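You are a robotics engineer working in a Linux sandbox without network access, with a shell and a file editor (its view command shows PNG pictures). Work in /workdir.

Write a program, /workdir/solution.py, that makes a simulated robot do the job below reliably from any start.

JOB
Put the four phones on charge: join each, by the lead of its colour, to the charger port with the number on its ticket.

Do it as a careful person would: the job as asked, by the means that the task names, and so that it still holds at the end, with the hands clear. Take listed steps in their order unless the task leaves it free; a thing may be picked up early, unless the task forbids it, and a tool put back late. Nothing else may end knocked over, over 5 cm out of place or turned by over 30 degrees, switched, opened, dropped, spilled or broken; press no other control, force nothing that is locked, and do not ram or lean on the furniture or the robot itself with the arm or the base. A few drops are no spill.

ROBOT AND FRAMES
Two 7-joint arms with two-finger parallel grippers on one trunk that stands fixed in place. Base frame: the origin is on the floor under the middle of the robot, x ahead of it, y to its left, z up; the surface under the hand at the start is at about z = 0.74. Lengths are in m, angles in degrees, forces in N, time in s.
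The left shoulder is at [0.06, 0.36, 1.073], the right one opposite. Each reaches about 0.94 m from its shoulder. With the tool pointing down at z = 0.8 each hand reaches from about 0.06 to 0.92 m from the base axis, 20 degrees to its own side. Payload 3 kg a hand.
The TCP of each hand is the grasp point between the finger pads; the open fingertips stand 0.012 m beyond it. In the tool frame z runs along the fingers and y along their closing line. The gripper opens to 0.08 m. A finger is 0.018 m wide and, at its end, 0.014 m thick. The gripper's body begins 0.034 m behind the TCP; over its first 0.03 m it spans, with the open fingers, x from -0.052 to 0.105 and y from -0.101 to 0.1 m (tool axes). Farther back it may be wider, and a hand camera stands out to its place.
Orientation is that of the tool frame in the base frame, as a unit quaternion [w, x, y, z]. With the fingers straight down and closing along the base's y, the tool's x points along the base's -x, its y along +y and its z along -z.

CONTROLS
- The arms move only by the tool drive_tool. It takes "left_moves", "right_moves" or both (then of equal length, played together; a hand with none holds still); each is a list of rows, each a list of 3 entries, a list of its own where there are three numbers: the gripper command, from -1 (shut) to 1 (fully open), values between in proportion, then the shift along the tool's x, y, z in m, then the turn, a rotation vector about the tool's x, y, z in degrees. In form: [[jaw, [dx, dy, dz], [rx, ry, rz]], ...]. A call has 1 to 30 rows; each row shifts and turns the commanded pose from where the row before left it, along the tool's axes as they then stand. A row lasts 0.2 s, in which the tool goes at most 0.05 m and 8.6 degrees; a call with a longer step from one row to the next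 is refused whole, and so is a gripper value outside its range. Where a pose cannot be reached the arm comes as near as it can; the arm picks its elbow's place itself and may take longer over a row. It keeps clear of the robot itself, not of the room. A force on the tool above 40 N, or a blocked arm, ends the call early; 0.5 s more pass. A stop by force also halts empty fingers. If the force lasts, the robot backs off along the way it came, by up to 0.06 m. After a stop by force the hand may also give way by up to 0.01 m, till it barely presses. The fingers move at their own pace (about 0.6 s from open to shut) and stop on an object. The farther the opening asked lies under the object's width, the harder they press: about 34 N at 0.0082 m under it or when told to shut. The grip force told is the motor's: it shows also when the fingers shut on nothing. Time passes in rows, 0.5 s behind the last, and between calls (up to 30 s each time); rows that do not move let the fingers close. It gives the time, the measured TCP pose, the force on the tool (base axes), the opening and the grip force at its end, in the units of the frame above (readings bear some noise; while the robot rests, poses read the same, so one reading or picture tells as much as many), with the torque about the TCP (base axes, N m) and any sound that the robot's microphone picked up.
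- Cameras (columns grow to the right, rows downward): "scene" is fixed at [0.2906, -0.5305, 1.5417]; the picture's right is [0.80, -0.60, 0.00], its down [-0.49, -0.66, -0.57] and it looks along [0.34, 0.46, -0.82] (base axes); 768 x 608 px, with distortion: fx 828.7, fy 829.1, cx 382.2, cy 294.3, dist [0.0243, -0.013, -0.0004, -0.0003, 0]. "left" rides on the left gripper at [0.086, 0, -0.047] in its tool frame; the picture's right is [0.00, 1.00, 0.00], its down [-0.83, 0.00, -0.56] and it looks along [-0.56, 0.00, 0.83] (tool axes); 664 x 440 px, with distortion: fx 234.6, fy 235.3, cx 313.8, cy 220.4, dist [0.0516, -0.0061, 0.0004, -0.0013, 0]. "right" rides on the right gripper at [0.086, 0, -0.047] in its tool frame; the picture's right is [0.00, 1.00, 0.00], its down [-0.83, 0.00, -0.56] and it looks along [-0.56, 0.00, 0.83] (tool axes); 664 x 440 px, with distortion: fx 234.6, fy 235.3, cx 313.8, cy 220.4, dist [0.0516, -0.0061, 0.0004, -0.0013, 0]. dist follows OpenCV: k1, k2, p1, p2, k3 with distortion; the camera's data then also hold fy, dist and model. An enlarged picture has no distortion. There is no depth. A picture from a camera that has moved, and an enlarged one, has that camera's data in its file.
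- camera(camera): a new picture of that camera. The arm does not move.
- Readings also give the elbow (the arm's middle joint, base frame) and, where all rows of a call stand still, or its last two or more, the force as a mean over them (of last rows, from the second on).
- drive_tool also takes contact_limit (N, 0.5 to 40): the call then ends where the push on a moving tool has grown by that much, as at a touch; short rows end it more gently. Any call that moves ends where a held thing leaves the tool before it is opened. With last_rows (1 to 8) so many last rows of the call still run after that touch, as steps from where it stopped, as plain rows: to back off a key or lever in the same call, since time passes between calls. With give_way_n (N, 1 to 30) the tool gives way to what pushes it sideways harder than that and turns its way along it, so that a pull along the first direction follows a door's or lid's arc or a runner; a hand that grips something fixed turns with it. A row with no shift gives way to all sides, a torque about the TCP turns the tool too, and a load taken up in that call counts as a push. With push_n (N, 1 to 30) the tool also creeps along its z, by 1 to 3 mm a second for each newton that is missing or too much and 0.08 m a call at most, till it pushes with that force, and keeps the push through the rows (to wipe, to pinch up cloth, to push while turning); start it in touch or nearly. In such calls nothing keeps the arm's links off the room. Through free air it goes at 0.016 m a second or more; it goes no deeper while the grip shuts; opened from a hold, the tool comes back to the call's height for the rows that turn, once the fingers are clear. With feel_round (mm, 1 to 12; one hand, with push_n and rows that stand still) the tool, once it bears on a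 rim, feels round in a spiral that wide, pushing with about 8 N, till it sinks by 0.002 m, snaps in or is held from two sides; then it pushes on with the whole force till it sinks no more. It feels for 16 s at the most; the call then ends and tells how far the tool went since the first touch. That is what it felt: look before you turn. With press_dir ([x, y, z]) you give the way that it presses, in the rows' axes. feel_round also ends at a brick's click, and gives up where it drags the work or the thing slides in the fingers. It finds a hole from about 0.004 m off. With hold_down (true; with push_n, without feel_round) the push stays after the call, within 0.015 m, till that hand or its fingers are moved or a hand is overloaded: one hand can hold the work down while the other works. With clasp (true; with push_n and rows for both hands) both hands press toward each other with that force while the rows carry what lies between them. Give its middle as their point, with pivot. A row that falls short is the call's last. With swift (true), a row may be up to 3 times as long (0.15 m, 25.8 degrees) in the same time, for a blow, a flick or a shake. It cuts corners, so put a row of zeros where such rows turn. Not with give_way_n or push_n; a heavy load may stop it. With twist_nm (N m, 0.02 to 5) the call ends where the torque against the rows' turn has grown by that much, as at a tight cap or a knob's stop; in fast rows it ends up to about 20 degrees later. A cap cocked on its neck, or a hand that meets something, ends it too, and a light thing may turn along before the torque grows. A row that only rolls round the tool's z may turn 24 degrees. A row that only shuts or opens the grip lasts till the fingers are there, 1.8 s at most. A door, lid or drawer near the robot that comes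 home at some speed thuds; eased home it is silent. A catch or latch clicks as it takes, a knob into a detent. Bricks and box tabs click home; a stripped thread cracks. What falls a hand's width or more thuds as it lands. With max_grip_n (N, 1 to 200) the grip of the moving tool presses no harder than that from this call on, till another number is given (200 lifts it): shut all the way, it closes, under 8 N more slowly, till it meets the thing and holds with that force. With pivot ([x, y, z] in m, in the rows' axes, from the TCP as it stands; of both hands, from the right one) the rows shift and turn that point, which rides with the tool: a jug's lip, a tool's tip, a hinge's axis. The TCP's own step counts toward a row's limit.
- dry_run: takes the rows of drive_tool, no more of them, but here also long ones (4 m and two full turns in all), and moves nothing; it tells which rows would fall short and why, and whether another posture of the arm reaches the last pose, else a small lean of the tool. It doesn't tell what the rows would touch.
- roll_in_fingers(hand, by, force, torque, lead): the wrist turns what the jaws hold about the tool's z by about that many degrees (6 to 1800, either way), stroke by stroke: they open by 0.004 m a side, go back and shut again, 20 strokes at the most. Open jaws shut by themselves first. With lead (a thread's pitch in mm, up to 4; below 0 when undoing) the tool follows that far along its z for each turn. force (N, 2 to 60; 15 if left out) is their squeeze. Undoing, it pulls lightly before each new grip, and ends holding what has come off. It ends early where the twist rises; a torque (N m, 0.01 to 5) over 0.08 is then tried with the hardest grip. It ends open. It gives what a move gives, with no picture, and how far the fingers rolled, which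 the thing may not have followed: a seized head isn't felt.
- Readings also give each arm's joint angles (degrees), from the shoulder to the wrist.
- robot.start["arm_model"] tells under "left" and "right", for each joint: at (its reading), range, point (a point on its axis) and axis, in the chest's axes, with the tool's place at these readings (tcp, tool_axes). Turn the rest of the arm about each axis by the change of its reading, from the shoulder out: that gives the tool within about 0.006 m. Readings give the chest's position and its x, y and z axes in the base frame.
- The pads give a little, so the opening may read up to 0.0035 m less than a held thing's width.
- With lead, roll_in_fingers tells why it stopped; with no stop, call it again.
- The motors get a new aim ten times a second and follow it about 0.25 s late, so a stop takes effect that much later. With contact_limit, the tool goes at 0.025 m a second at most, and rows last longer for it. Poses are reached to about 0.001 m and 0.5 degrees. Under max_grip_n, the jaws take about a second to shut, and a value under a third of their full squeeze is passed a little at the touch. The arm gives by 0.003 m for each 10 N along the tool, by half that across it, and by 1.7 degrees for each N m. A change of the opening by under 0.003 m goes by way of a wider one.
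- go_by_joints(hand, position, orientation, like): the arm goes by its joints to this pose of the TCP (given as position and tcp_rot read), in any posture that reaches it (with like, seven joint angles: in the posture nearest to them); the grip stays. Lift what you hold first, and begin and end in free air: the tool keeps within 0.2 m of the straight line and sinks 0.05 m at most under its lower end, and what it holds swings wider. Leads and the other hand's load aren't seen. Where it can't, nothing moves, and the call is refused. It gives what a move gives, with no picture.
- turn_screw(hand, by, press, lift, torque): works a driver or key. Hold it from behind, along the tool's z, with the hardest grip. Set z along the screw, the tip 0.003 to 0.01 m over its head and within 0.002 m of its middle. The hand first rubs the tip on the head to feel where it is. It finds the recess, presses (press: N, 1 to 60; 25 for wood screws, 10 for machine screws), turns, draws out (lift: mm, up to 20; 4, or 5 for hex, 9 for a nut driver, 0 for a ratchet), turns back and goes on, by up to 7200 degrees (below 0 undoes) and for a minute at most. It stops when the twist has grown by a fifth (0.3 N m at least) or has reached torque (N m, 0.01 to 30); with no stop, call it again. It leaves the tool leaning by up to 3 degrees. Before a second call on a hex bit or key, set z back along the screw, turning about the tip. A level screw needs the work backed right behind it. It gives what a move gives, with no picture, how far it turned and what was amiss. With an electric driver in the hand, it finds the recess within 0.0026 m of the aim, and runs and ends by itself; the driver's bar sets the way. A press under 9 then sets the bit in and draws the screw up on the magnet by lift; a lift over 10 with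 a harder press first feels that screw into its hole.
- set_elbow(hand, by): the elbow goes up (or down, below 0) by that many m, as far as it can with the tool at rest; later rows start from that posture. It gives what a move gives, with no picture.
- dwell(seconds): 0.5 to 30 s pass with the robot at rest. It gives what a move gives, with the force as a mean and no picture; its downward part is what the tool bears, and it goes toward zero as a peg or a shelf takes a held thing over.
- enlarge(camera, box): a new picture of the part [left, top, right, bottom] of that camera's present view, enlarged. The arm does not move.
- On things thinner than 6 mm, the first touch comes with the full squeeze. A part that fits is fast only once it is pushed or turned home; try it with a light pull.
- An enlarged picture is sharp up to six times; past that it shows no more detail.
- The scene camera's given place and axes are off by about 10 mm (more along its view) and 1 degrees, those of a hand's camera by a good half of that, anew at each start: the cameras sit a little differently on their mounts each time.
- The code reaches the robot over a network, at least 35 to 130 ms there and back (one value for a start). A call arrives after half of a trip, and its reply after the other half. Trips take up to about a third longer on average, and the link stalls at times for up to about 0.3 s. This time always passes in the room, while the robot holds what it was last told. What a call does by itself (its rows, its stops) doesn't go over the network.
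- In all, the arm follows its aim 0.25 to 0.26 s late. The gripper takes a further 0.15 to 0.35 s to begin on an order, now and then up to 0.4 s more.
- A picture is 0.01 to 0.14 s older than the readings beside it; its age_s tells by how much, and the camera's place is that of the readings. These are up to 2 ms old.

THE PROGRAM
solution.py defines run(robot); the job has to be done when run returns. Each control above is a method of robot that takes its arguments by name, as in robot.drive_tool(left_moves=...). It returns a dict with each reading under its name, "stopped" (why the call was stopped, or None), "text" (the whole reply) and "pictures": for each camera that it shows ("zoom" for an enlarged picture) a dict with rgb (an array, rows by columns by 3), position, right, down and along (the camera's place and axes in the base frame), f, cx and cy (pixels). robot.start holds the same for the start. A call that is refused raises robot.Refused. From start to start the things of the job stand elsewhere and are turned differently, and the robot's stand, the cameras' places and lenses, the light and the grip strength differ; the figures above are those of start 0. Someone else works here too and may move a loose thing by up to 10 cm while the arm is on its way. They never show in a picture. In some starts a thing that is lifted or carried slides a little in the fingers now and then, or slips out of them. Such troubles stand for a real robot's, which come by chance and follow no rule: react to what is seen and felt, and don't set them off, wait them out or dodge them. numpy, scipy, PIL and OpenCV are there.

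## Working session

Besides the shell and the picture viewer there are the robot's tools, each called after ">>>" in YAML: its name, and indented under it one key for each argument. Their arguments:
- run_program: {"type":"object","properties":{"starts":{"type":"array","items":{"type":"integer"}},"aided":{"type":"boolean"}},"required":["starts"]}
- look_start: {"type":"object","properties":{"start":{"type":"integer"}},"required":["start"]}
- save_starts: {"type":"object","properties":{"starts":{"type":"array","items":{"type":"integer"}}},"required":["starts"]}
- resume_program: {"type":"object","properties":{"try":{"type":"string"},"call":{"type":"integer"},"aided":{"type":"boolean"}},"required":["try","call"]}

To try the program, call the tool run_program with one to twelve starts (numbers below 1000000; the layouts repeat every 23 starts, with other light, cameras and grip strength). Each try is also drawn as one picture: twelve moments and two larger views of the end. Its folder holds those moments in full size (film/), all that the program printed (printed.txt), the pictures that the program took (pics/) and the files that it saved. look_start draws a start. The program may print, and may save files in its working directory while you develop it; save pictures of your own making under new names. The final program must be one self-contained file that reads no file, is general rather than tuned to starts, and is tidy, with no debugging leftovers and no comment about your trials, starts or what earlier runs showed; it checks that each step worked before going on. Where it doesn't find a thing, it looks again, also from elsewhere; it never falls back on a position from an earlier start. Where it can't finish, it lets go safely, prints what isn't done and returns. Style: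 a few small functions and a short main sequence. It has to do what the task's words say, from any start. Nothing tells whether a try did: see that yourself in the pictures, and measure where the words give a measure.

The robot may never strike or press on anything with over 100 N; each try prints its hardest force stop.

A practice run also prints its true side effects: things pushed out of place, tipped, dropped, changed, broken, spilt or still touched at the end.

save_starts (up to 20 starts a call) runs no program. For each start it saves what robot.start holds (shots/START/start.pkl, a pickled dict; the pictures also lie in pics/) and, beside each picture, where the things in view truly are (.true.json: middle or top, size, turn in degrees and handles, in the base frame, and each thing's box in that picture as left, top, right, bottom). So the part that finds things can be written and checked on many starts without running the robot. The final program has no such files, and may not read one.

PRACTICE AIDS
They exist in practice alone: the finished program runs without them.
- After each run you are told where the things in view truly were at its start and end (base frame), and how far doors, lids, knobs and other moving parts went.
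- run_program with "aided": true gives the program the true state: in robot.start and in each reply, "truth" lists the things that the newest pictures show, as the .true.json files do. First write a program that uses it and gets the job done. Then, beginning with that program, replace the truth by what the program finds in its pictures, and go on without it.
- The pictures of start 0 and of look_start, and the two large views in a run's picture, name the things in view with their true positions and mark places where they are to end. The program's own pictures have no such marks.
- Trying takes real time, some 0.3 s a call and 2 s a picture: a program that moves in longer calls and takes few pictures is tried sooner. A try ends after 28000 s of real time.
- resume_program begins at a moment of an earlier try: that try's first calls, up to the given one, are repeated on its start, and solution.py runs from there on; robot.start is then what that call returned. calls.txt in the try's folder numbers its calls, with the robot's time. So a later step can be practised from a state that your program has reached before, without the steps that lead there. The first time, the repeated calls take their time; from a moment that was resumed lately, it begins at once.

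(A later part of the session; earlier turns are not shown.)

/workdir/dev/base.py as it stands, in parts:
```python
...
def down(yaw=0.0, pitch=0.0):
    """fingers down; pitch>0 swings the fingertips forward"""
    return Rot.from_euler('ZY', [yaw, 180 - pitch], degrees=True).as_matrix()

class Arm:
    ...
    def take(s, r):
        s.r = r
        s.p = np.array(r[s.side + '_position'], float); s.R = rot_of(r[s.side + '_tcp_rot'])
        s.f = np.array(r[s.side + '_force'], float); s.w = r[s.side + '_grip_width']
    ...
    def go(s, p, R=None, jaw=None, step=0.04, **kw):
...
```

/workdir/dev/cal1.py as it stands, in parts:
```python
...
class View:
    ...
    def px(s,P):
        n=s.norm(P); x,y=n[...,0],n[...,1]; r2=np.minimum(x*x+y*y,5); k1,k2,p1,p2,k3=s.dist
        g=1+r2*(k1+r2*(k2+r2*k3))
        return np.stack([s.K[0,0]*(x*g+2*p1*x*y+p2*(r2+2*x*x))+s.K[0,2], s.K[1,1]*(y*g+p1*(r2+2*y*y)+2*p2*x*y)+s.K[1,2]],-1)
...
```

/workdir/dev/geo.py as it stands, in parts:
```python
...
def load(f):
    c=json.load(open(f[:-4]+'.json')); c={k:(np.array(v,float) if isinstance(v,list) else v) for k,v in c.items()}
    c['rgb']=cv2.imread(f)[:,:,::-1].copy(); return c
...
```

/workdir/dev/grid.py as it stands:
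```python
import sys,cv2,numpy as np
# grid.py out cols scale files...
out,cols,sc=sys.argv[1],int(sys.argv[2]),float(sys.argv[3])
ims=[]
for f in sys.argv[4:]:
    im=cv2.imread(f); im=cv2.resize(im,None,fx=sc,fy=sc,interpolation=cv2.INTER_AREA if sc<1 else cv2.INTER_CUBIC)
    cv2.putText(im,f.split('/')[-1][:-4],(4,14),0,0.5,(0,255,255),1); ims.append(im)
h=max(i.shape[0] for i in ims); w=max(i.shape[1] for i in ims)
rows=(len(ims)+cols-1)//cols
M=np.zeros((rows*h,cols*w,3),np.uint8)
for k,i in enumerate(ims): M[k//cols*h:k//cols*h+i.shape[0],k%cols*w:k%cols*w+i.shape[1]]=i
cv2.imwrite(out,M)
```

View /workdir/dev/g.png

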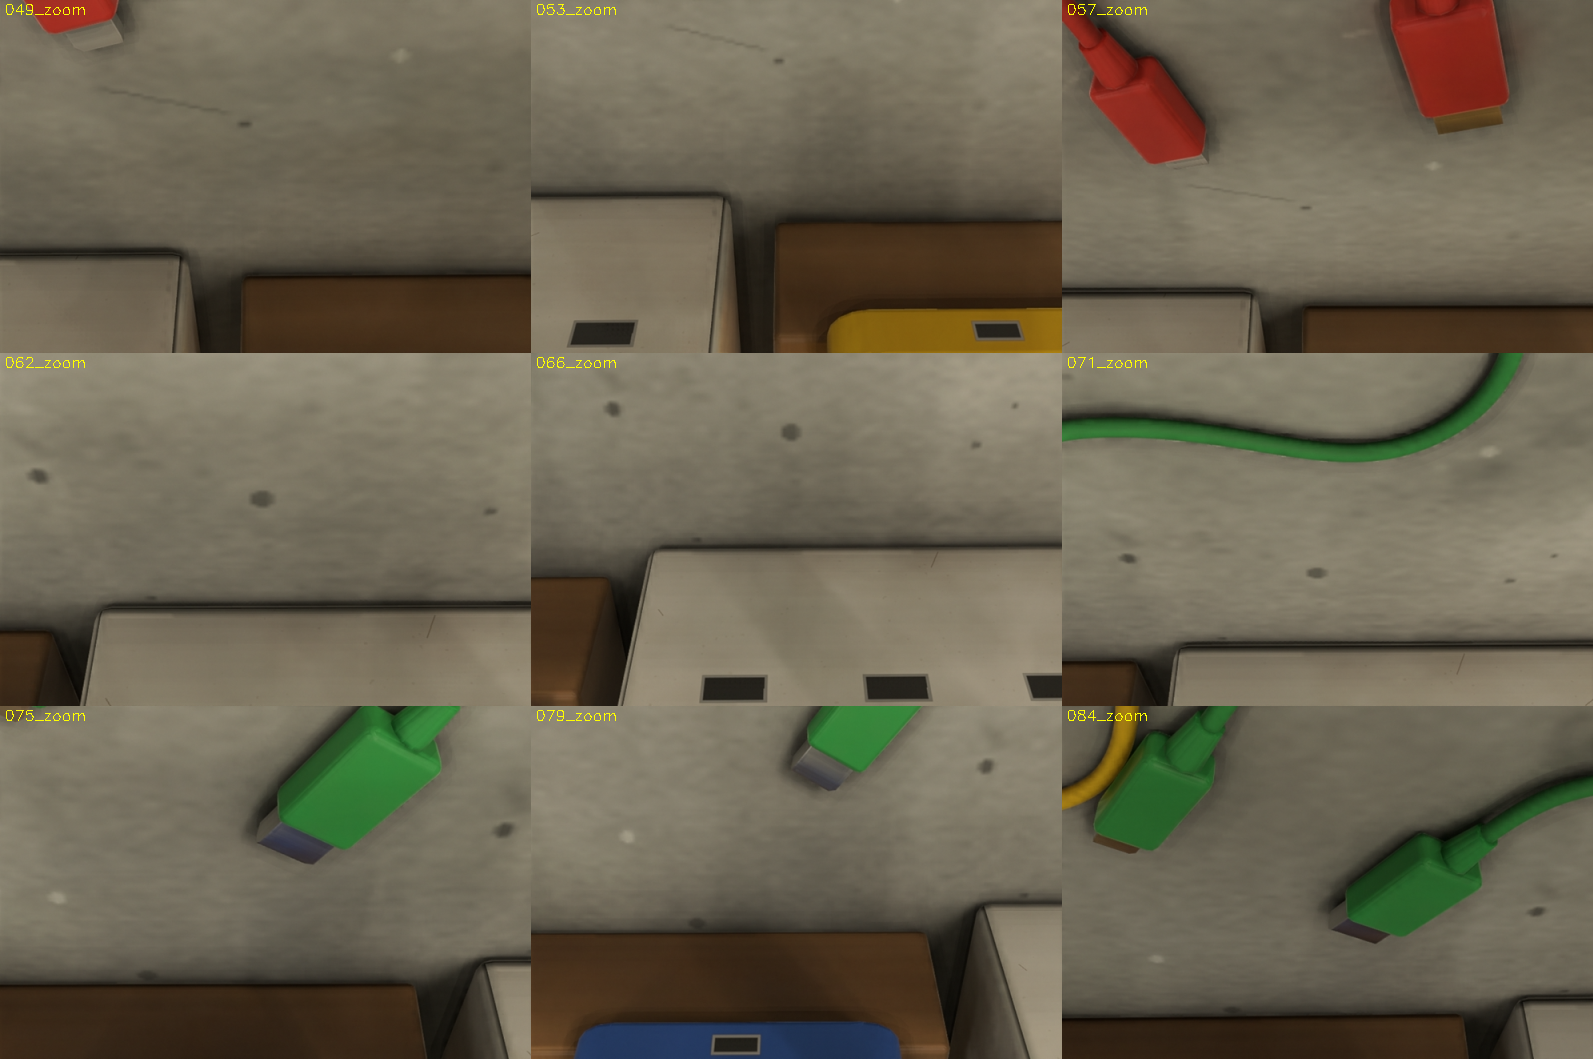

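```bash
cd /workdir; cat > dev/rack.py <<'E'
import sys; sys.path.insert(0,'dev')
from cal1 import *
C=pickle.load(open('dev/cal1.pkl','rb'))
st=int(sys.argv[1])
D=pickle.load(open(f'runs/005_start{st}/views.pkl','rb'))
V=[View(d['cam'],C[st,d['side']][:6]) for d in D]
def plane(v,o,a,b,shape):
    g=np.mgrid[:shape[0],:shape[1]]; P=np.array(o)+g[0][...,None]*np.array(a)+g[1][...,None]*np.array(b)
    uv=v.px(P).astype(np.float32); return cv2.remap(v.rgb,uv[...,0],uv[...,1],cv2.INTER_CUBIC)
def best(f,vals,idx):
    sc=[]
    for x in vals:
        I=[cv2.cvtColor(f(V[i],x),cv2.COLOR_RGB2GRAY).astype(float) for i in idx]
        I=[(i-i.mean())/i.std() for i in I]; sc.append(np.mean([(I[i]*I[j]).mean() for i in range(len(I)) for j in range(i)]))
    return vals[np.argmax(sc)],max(sc)
r=0.0004
for idx in ([1,2,4,5],[10,11,13,14]):
  print('face',best(lambda v,x:plane(v,[x,0.035,0.81],[0,0,-r],[0,-r,0],(90,350)),np.arange(0.74,0.78,0.0005),idx))
  print('top',best(lambda v,z:plane(v,[0.80,0.03,z],[-r,0,0],[0,-r,0],(90,300)),np.arange(0.79,0.84,0.0005),[idx[0]-1,idx[0],idx[0]+3]))
print('phone top',best(lambda v,z:plane(v,[0.83,-0.16,z],[-r,0,0],[0,-r,0],(140,100)),np.arange(0.76,0.81,0.0005),[0,2,3]))
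print('phone top',best(lambda v,z:plane(v,[0.83,0.22,z],[-r,0,0],[0,-r,0],(140,100)),np.arange(0.76,0.81,0.0005),[9,11,12]))
xf=float(sys.argv[2])
ims=[plane(V[i],[xf,0.26,0.83],[0,0,-r],[0,-r,0],(250,1500)) for i in (2,5,11,14)]
ims.append(plane(V[1],[0.92,0.26,float(sys.argv[3])],[-r,0,0],[0,-r,0],(450,1500)))
cv2.imwrite('dev/g.png',np.vstack(ims)[:,:,::-1])
E
python3 dev/rack.py 0 0.76 0.787
```

```text
face (np.float64(0.7604999999999977), np.float64(0.8233432438721615))
top (np.float64(0.8244999999999962), np.float64(0.21785187933437475))
face (np.float64(0.7594999999999978), np.float64(0.8170589976508142))
top (np.float64(0.8259999999999961), np.float64(0.39794705580953044))
phone top (np.float64(0.7924999999999964), np.float64(0.9757179697530018))
phone top (np.float64(0.7944999999999962), np.float64(0.7257463709396341))
```

View /workdir/dev/g.png

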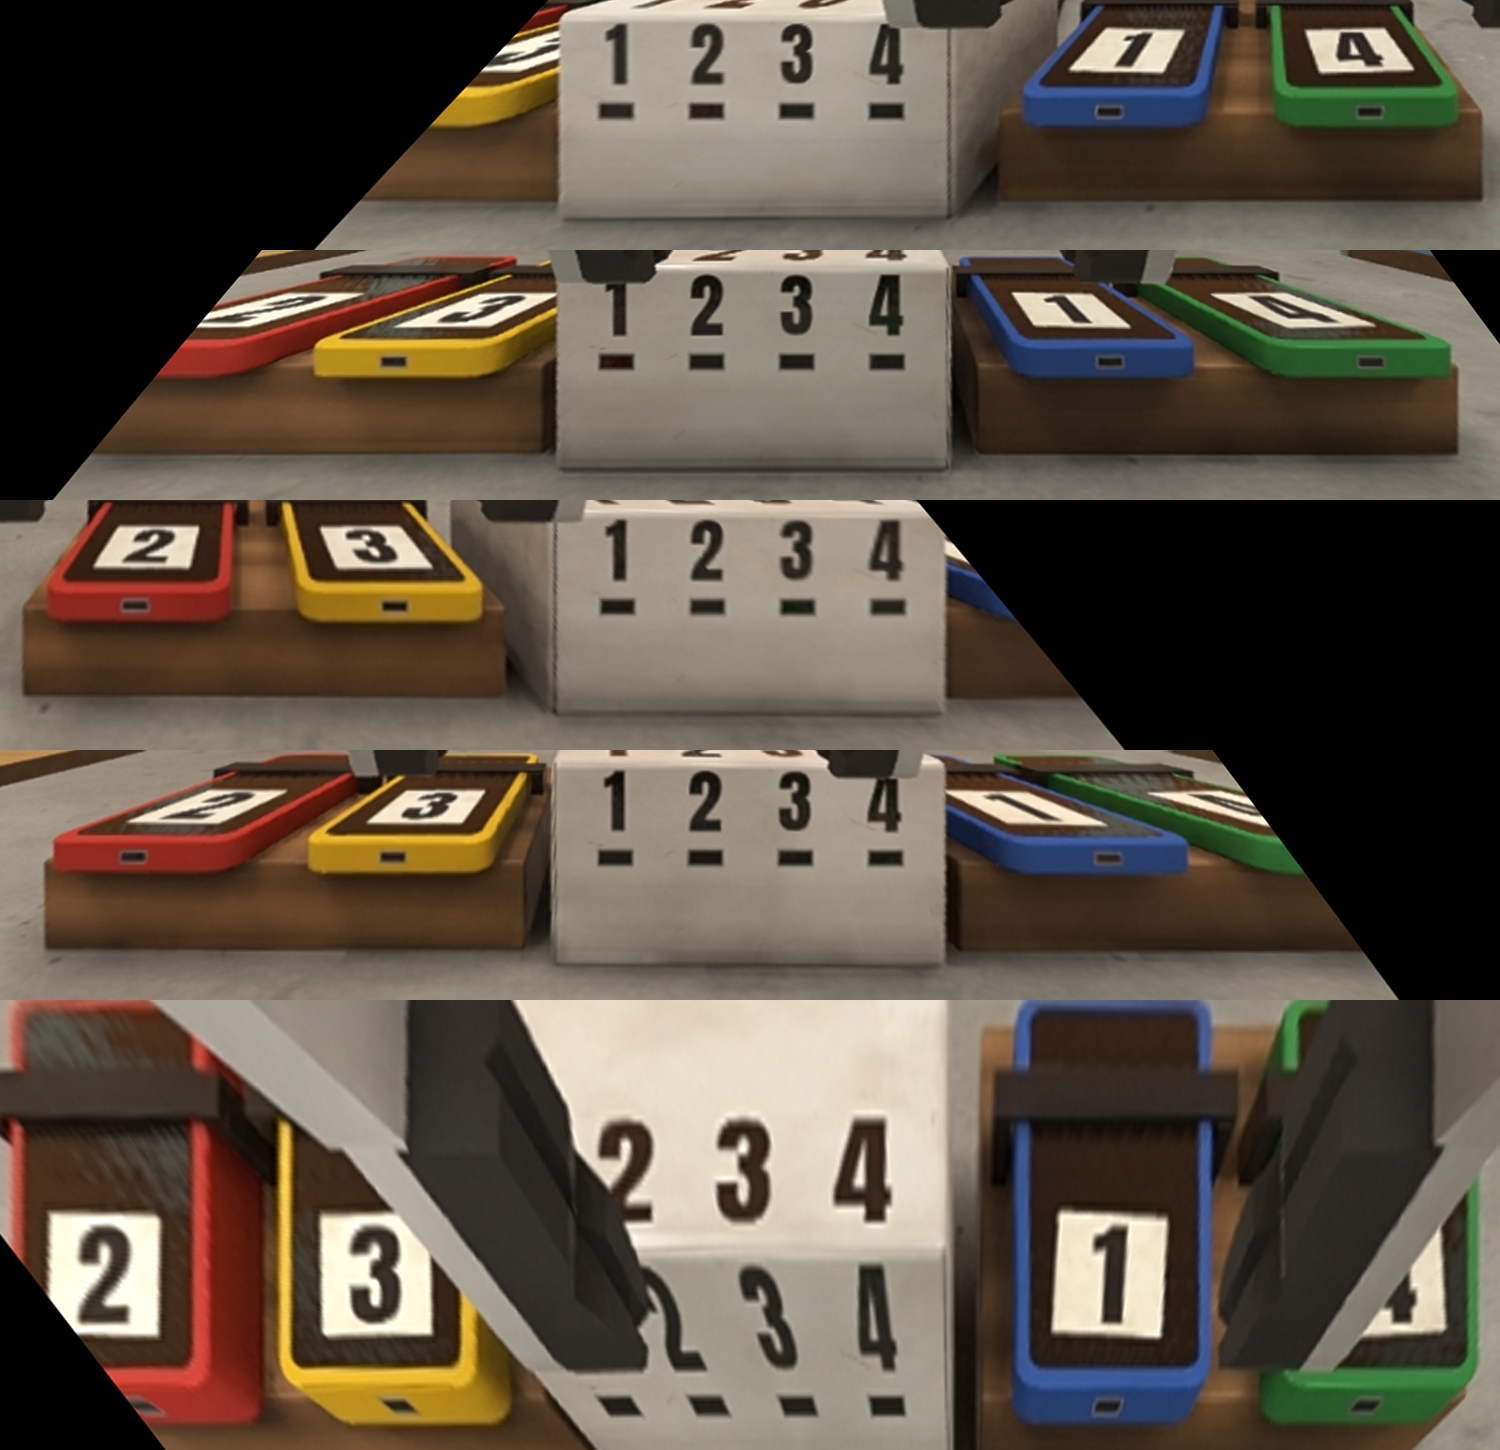

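```bash
cd /workdir; cat > dev/pl.py <<'E'
import sys; sys.path.insert(0,'dev')
from cal1 import *
C=pickle.load(open('dev/cal1.pkl','rb'))
D=pickle.load(open(f'runs/006_start19/views.pkl','rb'))
V=[View(d['cam'],C[19,d['side']][:6]) for d in D]
Z=[v for v in V if 'dist' not in v.c]
def plane(v,o,a,b,shape):
    g=np.mgrid[:shape[0],:shape[1]]; P=np.array(o)+g[0][...,None]*np.array(a)+g[1][...,None]*np.array(b)
    uv=v.px(P).astype(np.float32); return cv2.remap(v.rgb,uv[...,0],uv[...,1],cv2.INTER_CUBIC)
r=0.0001; ims=[]
for v,c,yaw,z in((Z[8],[0.698,-0.254],-34,0.748),(Z[6],[0.698,-0.254],-34,0.748),(Z[8],[0.667,-0.3],-34,0.748),(Z[2],[0.673,-0.075],17,0.748),(Z[2],[0.657,-0.021],17,0.748),(Z[6],[0.698,-0.254],-34,0.7462)):
    a=np.array([np.cos(np.radians(yaw)),np.sin(np.radians(yaw)),0]); b=np.array([a[1],-a[0],0])
    im=plane(v,np.array([*c,z])-0.045*a-0.015*b,b*r,a*r,(300,750))
    for k in range(0,750,50): im[:8,k]=255; im[146:154,k]=255
    im[:,450]=0
    for k in range(0,300,50): im[k,:10]=255; im[k,446:455]=255
    ims.append(im)
cv2.imwrite('dev/g.png',np.hstack([np.vstack(ims[:3]),np.vstack(ims[3:])])[:,:,::-1])
E
python3 dev/pl.py
```

```text
(no output)
```

View /workdir/dev/g.png

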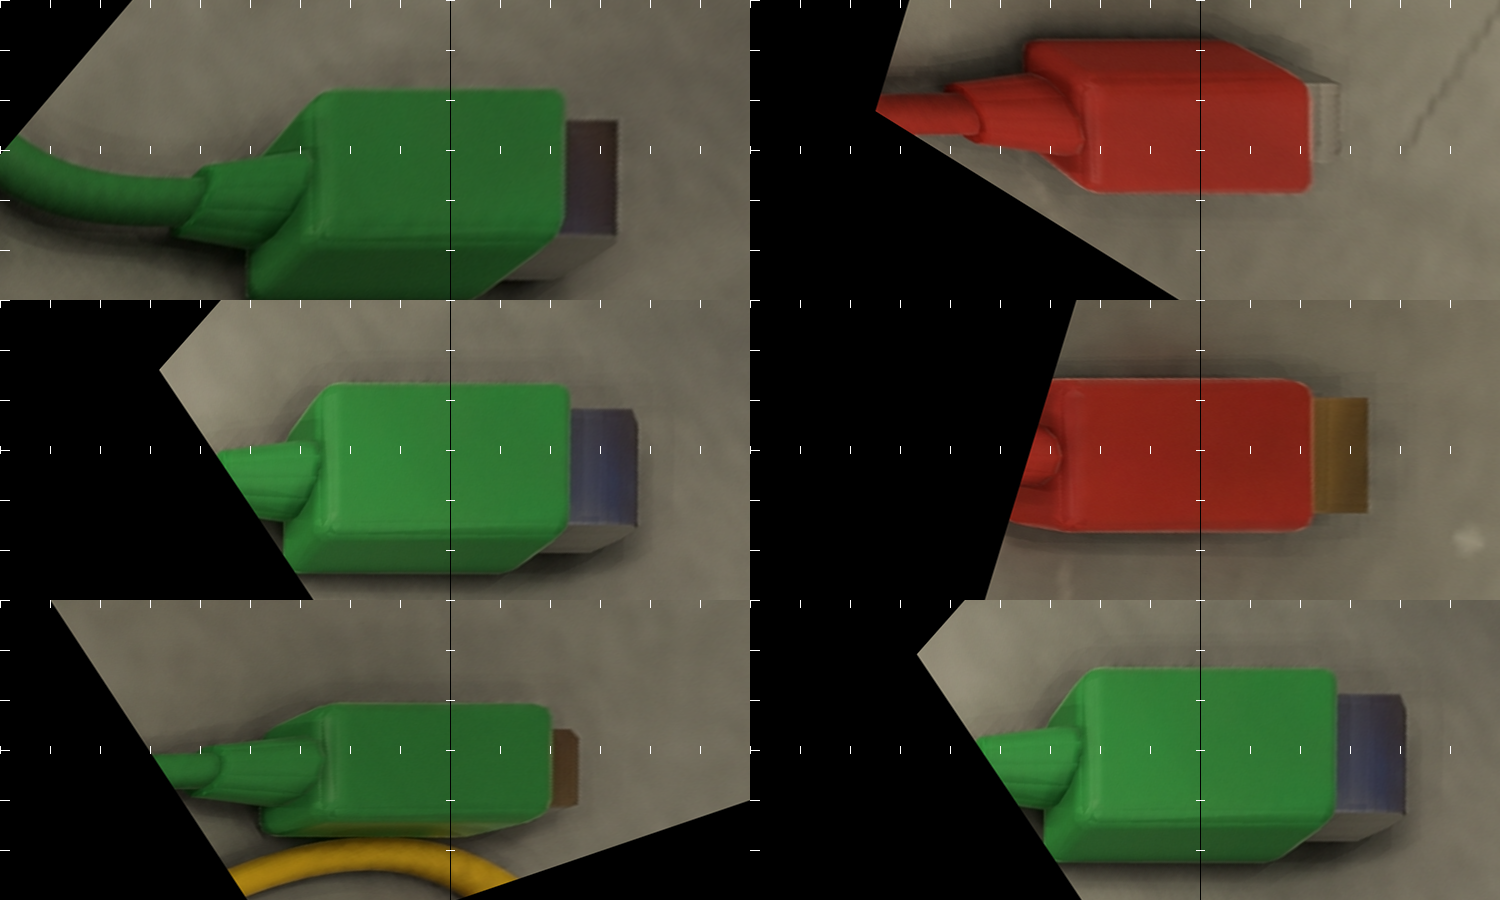

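```bash
cd /workdir; cat > dev/e4.py <<'E'
def run(robot):
    import sys; sys.stdout = open('log.txt', 'w', buffering=1)
    L, a = Arm(robot, 'left'), Arm(robot, 'right')
    L.go([0.5, 0.42, 1.05], down())
    T = (([0.64, -0.04, 0.86], 0), ([0.66, -0.16, 0.84], 15), ([0.66, 0.03, 0.82], 10), ([0.72, -0.2, 0.80], 0))
    for mode in ('zero', 'corr', 'wiggle'):
      print(mode)
      for tgt, pit in T:
        tgt = np.array(tgt)
        a.go(tgt, down(0, pit))
        for k in range(4):
            if mode == 'zero': a.go(a.cp)
            elif mode == 'corr': a.go(a.cp + 0.7 * (tgt - a.p))
            else: a.go(tgt + [0, 0, 0.003 * (1 - k % 2)])
            print('  E', ((a.p - tgt) * 1000).round(1), end='')
        print()
E
cat dev/base.py dev/e4.py > solution.py
```

```text
(no output)
```

>>> run_program:
  starts: [19]

```text
start 19: the program ran to its end; ended at 62 s after 61 calls; force stops 0; side effects: none; picture: runs/007_start19/film.png
truly, at the start (base frame, m): red charging lead middle [0.587, -0.072, 0.742]; wide red plug middle [0.657, -0.021, 0.744], turned -73.0 degrees; narrow red plug middle [0.673, -0.075, 0.744], turned -73.0 degrees; yellow charging lead middle [0.625, -0.383, 0.742]; wide yellow plug middle [0.718, -0.392, 0.744], turned -122.0 degrees; narrow yellow plug middle [0.689, -0.44, 0.744], turned -122.0 degrees; blue charging lead middle [0.558, 0.153, 0.741]; wide blue plug middle [0.606, 0.225, 0.744], turned -52.0 degrees; narrow blue plug middle [0.64, 0.181, 0.744], turned -52.0 degrees; green charging lead middle [0.615, -0.231, 0.742]; wide green plug middle [0.698, -0.254, 0.744], turned -124.0 degrees; narrow green plug middle [0.667, -0.3, 0.744], turned -124.0 degrees
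truly, at the end (base frame, m): red charging lead middle [0.587, -0.072, 0.742]; wide red plug middle [0.657, -0.021, 0.744], turned -73.0 degrees; narrow red plug middle [0.673, -0.075, 0.744], turned -73.0 degrees; yellow charging lead middle [0.625, -0.383, 0.742]; wide yellow plug middle [0.718, -0.392, 0.744], turned -122.0 degrees; narrow yellow plug middle [0.689, -0.44, 0.744], turned -122.0 degrees; blue charging lead middle [0.558, 0.153, 0.741]; wide blue plug middle [0.606, 0.225, 0.744], turned -52.0 degrees; narrow blue plug middle [0.64, 0.181, 0.744], turned -52.0 degrees; green charging lead middle [0.615, -0.231, 0.742]; wide green plug middle [0.698, -0.254, 0.744], turned -124.0 degrees; narrow green plug middle [0.667, -0.3, 0.744], turned -124.0 degrees
```

```bash
cd /workdir; python3 - <<'E'
import re
t=open('runs/007_start19/log.txt').read()
t=re.sub(r'right go .*?err (\[.*?\]) (\[.*?\]).*?\n',r' c\1',t)
print(re.sub(r' +',' ',t))
E
```

```text
left go [0.5 0.42 1.05] -> [0.5002 0.4202 1.0526] err [0.2 0.2 2.6] [-0.23 0. -0.11] f [-0.1 0.2 0.7] w 0.0801 t 2.4 []
zero
 c[-1.5 4. -1.8] c[-1.5 4.2 -1.6] E [-1.5 4.2 -1.6] c[-1.5 4.2 -1.6] E [-1.5 4.2 -1.6] c[-1.5 4.2 -1.6] E [-1.5 4.2 -1.6] c[-1.5 4.2 -1.6] E [-1.5 4.2 -1.6]
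 c[-0.9 -0.4 0.6] c[-1.1 -0.1 0.1] E [-1.1 -0.1 0.1] c[-1. -0.1 0.1] E [-1. -0.1 0.1] c[-1.1 -0.1 0.2] E [-1.1 -0.1 0.2] c[-1.1 -0.1 0.1] E [-1.1 -0.1 0.1]
 c[-1.2 2.4 -0.9] c[-1.2 2.4 -0.7] E [-1.2 2.4 -0.7] c[-1.2 2.4 -0.7] E [-1.2 2.4 -0.7] c[-1.2 2.4 -0.7] E [-1.2 2.4 -0.7] c[-1.2 2.4 -0.7] E [-1.2 2.4 -0.7]
 c[-1.5 3.2 -0.4] c[-1.8 2.6 -0.2] E [-1.8 2.6 -0.2] c[-1.8 2.7 -0.1] E [-1.8 2.7 -0.1] c[-1.8 2.6 -0.2] E [-1.8 2.6 -0.2] c[-1.8 2.7 -0.1] E [-1.8 2.7 -0.1]
corr
 c[ 1.6 0.3 -1. ] c[ 1.7 1.4 -0.3] E [0.6 1.2 0.4] c[ 1. 0.7 -1. ] E [-0.5 -0.4 -0.6] c[ 0.9 0.4 -0.2] E [-0.3 -0.4 0.6] c[ 0.6 -0. 0.1] E [-0.4 -0.5 0.5]
 c[ 0.7 -0.1 -1. ] c[ 0.9 -0.8 -0.5] E [ 0.4 -0.7 0.2] c[ 0.3 -0.6 -0.3] E [-0.5 0. 0.3] c[ 0. -0.9 -1.3] E [-0.4 -0.3 -1. ] c[-0.3 -1.1 -1.9] E [-0.4 -0.3 -0.8]
 c[-1. -3.5 -2.2] c[ 0.3 -0.8 -1. ] E [1. 1.7 0.5] c[ 0.7 -1.6 -1. ] E [ 0.7 -0.3 0.2] c[ 0.2 -1.2 -2. ] E [-0.3 0.3 -1. ] c[-0. -0.9 -0.2] E [-0.3 0.4 1.5]
 c[1.8 3.4 3. ] c[1.6 2.6 1.8] E [ 0.3 0.2 -0.3] c[1.4 1.5 0.8] E [-0.1 -1. -1.1] c[1.3 0.9 0. ] E [-0.1 -0.9 -1.1] c[1.5 1.2 0. ] E [ 0.2 0. -0.3]
wiggle
 c[ 0.9 -0.5 -0.1] c[ 0. -0.7 0.3] E [ 0. -0.7 3.3] c[ 0.1 -0.6 0.8] E [ 0.1 -0.6 0.8] c[ 1.1 -1.4 1.1] E [ 1.1 -1.4 4.1] c[ 0.6 -1.2 0.2] E [ 0.6 -1.2 0.2]
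 c[ 0.8 -0.2 0.3] c[ 0.9 -0.2 -0.4] E [ 0.9 -0.2 2.6] c[ 1.1 -0.1 0.3] E [ 1.1 -0.1 0.3] c[ 1.1 -0.1 0.3] E [ 1.1 -0.1 3.3] c[1. 0. 0.9] E [1. 0. 0.9]
 c[ 1.1 3.1 -2.4] c[ 0.3 2.7 -1.6] E [0.3 2.7 1.4] c[ 0.6 1.4 -0.8] E [ 0.6 1.4 -0.8] c[0.7 1.3 0.1] E [0.7 1.3 3.1] c[ 0. 0.2 -1.3] E [ 0. 0.2 -1.3]
 c[-1.3 -3.6 -2.5] c[-1. -1.5 -1.4] E [-1. -1.5 1.6] c[-0.7 -0.6 -1.2] E [-0.7 -0.6 -1.2] c[ 0.1 -0.3 -0.7] E [ 0.1 -0.3 2.3] c[ 0.3 -0.2 -0.6] E [ 0.3 -0.2 -0.6]
```

```bash
cd /workdir; cat >> dev/base.py <<'E'
    def place(s, p, R=None, tol=0.0006, n=4):
        p = np.array(p, float); s.go(p, R)
        for k in range(n):
            if np.abs(p - s.p).max() < tol: break
            s.go(s.cp + 0.7 * (p - s.p))
    def raw(s, rows, **kw):
        r = s.robot.drive_tool(**{s.side + '_moves': rows}, **kw); s.take(r)
        print('raw', kw, '->', s.p, 'f', s.f, 'tq', r[s.side + '_wrist_torque'], 'w', s.w, r[s.side + '_gripper_force'], 't', r['clock'], 'STOP', r['stopped'])
        print('    ', [l for l in r['text'].split('\n') if not l.startswith(('left_', 'right_', 'chest', 'clock', 'left j', 'right j'))])
        return r
    def grip(s, jaw, **kw):
        s.jaw = jaw; return s.raw([[jaw, [0, 0, 0], [0, 0, 0]]], **kw)

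def truth(r, name):
    return [t for t in r.get('truth', []) if t['name'] == name]
E
cat > dev/e5.py <<'E'
def run(robot):
    import sys; sys.stdout = open('log.txt', 'w', buffering=1)
    L, a = Arm(robot, 'left'), Arm(robot, 'right')
    def snap(name):
        robot.camera(camera='right'); r = robot.enlarge(camera='right', box=[230, 250, 400, 363]); print(truth(r, name))
    for name, c, yaw, port, tip in (('wide green plug', [0.632, -0.088], 37, [0.76, -0.0945, 0.786], 0.022), ('narrow green plug', None, 0, [0.76, -0.288, 0.786], 0.020)):
        if c is None:
            a.go([0.64, -0.15, 0.9], down()); t = truth(robot.camera(camera='right'), name)[0]; print(t); c = t['centre'][:2]; yaw = t['yaw'] + 90
        d = np.array([np.cos(np.radians(yaw)), np.sin(np.radians(yaw)), 0])
        g = np.array([*c, 0.754]) - 0.003 * d
        a.go(g + [0, 0, 0.04], down(yaw), jaw=-0.2); a.place(g + [0, 0, 0.005]); a.place(g)
        snap(name)
        a.grip(-1); snap(name)
        a.go(g + [0, 0, 0.06]); snap(name)
        home = np.array(port) + [-tip - 0.003, 0, 0.010]
        a.go(home + [-0.02, 0, 0.02], down()); a.place(home + [-0.006, 0, 0]); snap(name)
        for k in range(12):
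            a.raw([[-1, [-0.0015, 0, 0], [0, 0, 0]]] + [[-1, [0, 0, 0], [0, 0, 0]]] * 2)
            if abs(a.f[0]) > 15: break
        snap(name)
        for k in range(3):
            a.raw([[-1, [0.001, 0, 0], [0, 0, 0]]] + [[-1, [0, 0, 0], [0, 0, 0]]] * 2)
        a.grip(-0.45); snap(name)
        a.cp = a.p.copy(); a.go(a.p + [0, 0, 0.05]); snap(name)
    a.go([0.62, -0.15, 0.9], down(), jaw=1); robot.camera(camera='right')
E
cat dev/base.py dev/e5.py > solution.py
```

```text
(no output)
```

>>> run_program:
  starts: [0]
  aided: true

```text
start 0: the program ran to its end; ended at 73 s after 87 calls; force stops 0; side effects: none; picture: runs/008_start0/film.png
truly, at the start (base frame, m): red charging lead middle [0.616, 0.138, 0.742]; wide red plug middle [0.699, 0.113, 0.744], turned -126.0 degrees; narrow red plug middle [0.665, 0.067, 0.744], turned -126.0 degrees; yellow charging lead middle [0.597, -0.253, 0.743]; wide yellow plug middle [0.691, -0.257, 0.745], turned -111.0 degrees; narrow yellow plug middle [0.656, -0.311, 0.744], turned -113.0 degrees; blue charging lead middle [0.56, 0.287, 0.741]; wide blue plug middle [0.647, 0.289, 0.744], turned -107.0 degrees; narrow blue plug middle [0.63, 0.236, 0.744], turned -107.0 degrees; green charging lead middle [0.594, -0.161, 0.743]; wide green plug middle [0.632, -0.088, 0.744], turned -53.0 degrees; narrow green plug middle [0.688, -0.13, 0.744], turned -56.0 degrees
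truly, at the end (base frame, m): red charging lead middle [0.616, 0.138, 0.742]; wide red plug middle [0.699, 0.113, 0.744], turned -126.0 degrees; narrow red plug middle [0.665, 0.067, 0.744], turned -126.0 degrees; yellow charging lead middle [0.595, -0.262, 0.743]; wide yellow plug middle [0.686, -0.274, 0.745], turned -97.0 degrees; narrow yellow plug middle [0.656, -0.311, 0.744], turned -113.0 degrees; blue charging lead middle [0.56, 0.287, 0.741]; wide blue plug middle [0.647, 0.289, 0.744], turned -107.0 degrees; narrow blue plug middle [0.63, 0.236, 0.744], turned -107.0 degrees; green charging lead middle [0.665, -0.166, 0.758]; wide green plug middle [0.747, -0.094, 0.786], turned -90.0 degrees; narrow green plug middle [0.747, -0.287, 0.786], turned -90.0 degrees
```

```bash
cd /workdir; d=$(ls -d runs/* | tail -1); grep -v "^     \[\]" $d/log.txt | sed -E "s/'size'.*'yaw'/yaw/; s/'box'.*//; s/ +/ /g" | grep -v "right go" | cut -c1-200; python3 dev/grid.py dev/g.png 4 0.6 $(ls $d/pics/*.png | grep -v 000_)
```

```text
[{'name': 'wide green plug', 'centre': [0.632, -0.088, 0.744], yaw: -53.0, 'tilt': 90, 'foot_top_z': [0.74, 0.748]}]
raw {} -> [ 0.6291 -0.0896 0.7539] f [ 0.6 0. -0.1] tq [0.01, 0.01, 0.01] w 0.0152 33.7 t 7.3 STOP None
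[{'name': 'wide green plug', 'centre': [0.632, -0.088, 0.744], yaw: -52.0, 'tilt': 90, 'foot_top_z': [0.74, 0.749]}]
[{'name': 'wide green plug', 'centre': [0.633, -0.088, 0.805], yaw: -53.0, 'tilt': 90, 'foot_top_z': [0.8, 0.809]}]
[{'name': 'wide green plug', 'centre': [0.732, -0.094, 0.786], yaw: -89.0, 'tilt': 90, 'foot_top_z': [0.782, 0.791]}]
raw {} -> [ 0.73 -0.0944 0.7957] f [-0.7 0.2 -0.2] tq [-0.03, -0.02, 0.0] w 0.0152 33.9 t 13.7 STOP None
raw {} -> [ 0.7316 -0.094 0.7955] f [ 0.2 -1.1 -0.2] tq [0.02, -0.01, -0.01] w 0.0152 34.2 t 15.0 STOP None
raw {} -> [ 0.7329 -0.0938 0.7956] f [-1. 0.2 -0.7] tq [0.02, -0.04, -0.02] w 0.0152 34.2 t 16.2 STOP None
raw {} -> [ 0.7342 -0.0936 0.7954] f [ 1.1 0.5 -0.3] tq [-0.02, 0.01, 0.0] w 0.0151 33.3 t 17.4 STOP None
raw {} -> [ 0.7352 -0.0933 0.7954] f [-1.3 -0.4 -0.5] tq [0.05, 0.0, 0.0] w 0.0151 34.1 t 18.7 STOP None
raw {} -> [ 0.7365 -0.0938 0.7954] f [-2.7 0.4 -1.9] tq [0.0, 0.05, -0.01] w 0.0151 34.3 t 19.9 STOP None
raw {} -> [ 0.7369 -0.0938 0.7954] f [-5. 0.3 -1.7] tq [-0.03, 0.06, 0.03] w 0.0151 34.0 t 21.2 STOP None
raw {} -> [ 0.7381 -0.0941 0.7956] f [-6.8 -1.4 -0.9] tq [-0.02, 0.04, -0.02] w 0.0151 34.5 t 22.4 STOP None
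raw {} -> [ 0.7392 -0.0943 0.7953] f [-10.4 -1.8 0.7] tq [-0.02, 0.07, -0.04] w 0.0151 34.1 t 23.6 STOP None
raw {} -> [ 0.7412 -0.0941 0.7954] f [-7.9 -2.3 0.6] tq [-0.04, 0.1, -0.05] w 0.0151 33.9 t 24.9 STOP None
raw {} -> [ 0.7426 -0.0939 0.7954] f [-7.9 -3.5 0.4] tq [-0.04, 0.09, -0.05] w 0.0151 33.8 t 26.1 STOP None
 ['heard: snap']
raw {} -> [ 0.7438 -0.0941 0.7952] f [-10.9 -2.6 0.5] tq [-0.04, 0.08, -0.1] w 0.0151 34.2 t 27.3 STOP None
[{'name': 'wide green plug', 'centre': [0.747, -0.094, 0.786], yaw: -90.0, 'tilt': 90, 'foot_top_z': [0.782, 0.79]}]
raw {} -> [ 0.7438 -0.0941 0.7952] f [-7.4 -3.1 0.5] tq [-0.04, 0.08, -0.08] w 0.0151 34.0 t 28.9 STOP None
raw {} -> [ 0.7438 -0.0941 0.7951] f [-3.8 -2. 0.8] tq [-0.02, 0.04, -0.08] w 0.0151 34.1 t 30.1 STOP None
raw {} -> [ 0.7438 -0.0942 0.7951] f [-1.1 -0.1 -1.6] tq [0.02, 0.01, -0.01] w 0.0151 33.8 t 31.4 STOP None
raw {} -> [ 0.7438 -0.0942 0.7952] f [0.2 0.2 0.1] tq [0.01, -0.01, 0.01] w 0.0221 0.0 t 32.6 STOP None
[{'name': 'wide green plug', 'centre': [0.747, -0.094, 0.786], yaw: -90.0, 'tilt': 90, 'foot_top_z': [0.782, 0.79]}]
[{'name': 'wide green plug', 'centre': [0.747, -0.094, 0.786], yaw: -90.0, 'tilt': 90, 'foot_top_z': [0.782, 0.79]}]
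{'name': 'narrow green plug', 'centre': [0.689, -0.131, 0.744], yaw: -52.0, 'tilt': 90, 'foot_top_z': [0.74, 0.748]}
[{'name': 'narrow green plug', 'centre': [0.689, -0.131, 0.744], yaw: -52.0, 'tilt': 90, 'foot_top_z': [0.74, 0.748]}]
raw {} -> [ 0.687 -0.1334 0.7537] f [-0.7 0.3 -0.6] tq [-0.03, 0.0, 0.03] w 0.0116 34.4 t 43.3 STOP None
[{'name': 'narrow green plug', 'centre': [0.69, -0.131, 0.745], yaw: -52.0, 'tilt': 90, 'foot_top_z': [0.741, 0.749]}]
[{'name': 'narrow green plug', 'centre': [0.689, -0.13, 0.806], yaw: -52.0, 'tilt': 90, 'foot_top_z': [0.802, 0.811]}]
[{'name': 'narrow green plug', 'centre': [0.735, -0.288, 0.787], yaw: -90.0, 'tilt': 90, 'foot_top_z': [0.783, 0.791]}]
raw {} -> [ 0.7319 -0.2879 0.7956] f [ 0.6 -0.1 0.4] tq [0.04, -0.02, 0.0] w 0.0116 34.1 t 50.8 STOP None
raw {} -> [ 0.7334 -0.2877 0.7956] f [ 0.5 0.5 -0.1] tq [-0.03, 0.0, -0.03] w 0.0116 34.4 t 52.0 STOP None
raw {} -> [ 0.7355 -0.2881 0.7944] f [-0.2 -0.4 0.3] tq [0.01, -0.01, -0.01] w 0.0116 34.1 t 53.3 STOP None
raw {} -> [ 0.736 -0.2886 0.7945] f [-1.5 1.2 -2.8] tq [0.02, 0.07, 0.02] w 0.0116 34.0 t 54.5 STOP None
raw {} -> [ 0.7372 -0.2885 0.7946] f [-4.1 0.1 -0.8] tq [-0.01, 0.06, 0.01] w 0.0116 34.4 t 55.7 STOP None
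raw {} -> [ 0.7383 -0.288 0.7947] f [-7.3 0. -0.1] tq [0.03, 0.09, 0.02] w 0.0116 33.7 t 57.0 STOP None
raw {} -> [ 0.7392 -0.2879 0.7947] f [-9.1 0. 0. ] tq [-0.03, 0.09, -0.01] w 0.0116 34.1 t 58.2 STOP None
raw {} -> [ 0.7397 -0.2877 0.7947] f [-11.7 1. -0.4] tq [0.0, 0.09, 0.01] w 0.0116 34.0 t 59.4 STOP None
raw {} -> [ 0.742 -0.2876 0.7945] f [-8.2 1.7 -0.4] tq [0.01, 0.03, 0.05] w 0.0116 34.1 t 60.7 STOP None
 ['heard: snap']
raw {} -> [ 0.7431 -0.2873 0.7946] f [-9.8 1.1 1. ] tq [0.01, 0.03, 0.0] w 0.0116 34.2 t 61.9 STOP None
raw {} -> [ 0.7432 -0.2873 0.7947] f [-16.1 1.2 2.6] tq [0.02, 0.03, 0.0] w 0.0116 34.0 t 63.1 STOP None
[{'name': 'narrow green plug', 'centre': [0.747, -0.288, 0.786], yaw: -90.0, 'tilt': 90, 'foot_top_z': [0.782, 0.79]}]
raw {} -> [ 0.7432 -0.2873 0.7947] f [-13.5 0.7 2.1] tq [0.01, 0.05, -0.01] w 0.0116 33.5 t 64.6 STOP None
raw {} -> [ 0.7432 -0.2873 0.7947] f [-7.5 0.9 -1.2] tq [0.01, 0.09, -0.02] w 0.0116 33.8 t 65.9 STOP None
raw {} -> [ 0.7431 -0.2873 0.7947] f [-5.5 -0.4 -1.6] tq [0.03, 0.08, -0.03] w 0.0116 34.1 t 67.1 STOP None
raw {} -> [ 0.7432 -0.2873 0.7948] f [ 0.1 -0.2 1.1] tq [-0.02, 0.0, 0.04] w 0.0213 0.0 t 68.8 STOP None
[{'name': 'narrow green plug', 'centre': [0.747, -0.287, 0.786], yaw: -90.0, 'tilt': 90, 'foot_top_z': [0.782, 0.79]}]
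[{'name': 'narrow green plug', 'centre': [0.747, -0.287, 0.786], yaw: -90.0, 'tilt': 90, 'foot_top_z': [0.782, 0.79]}]
```

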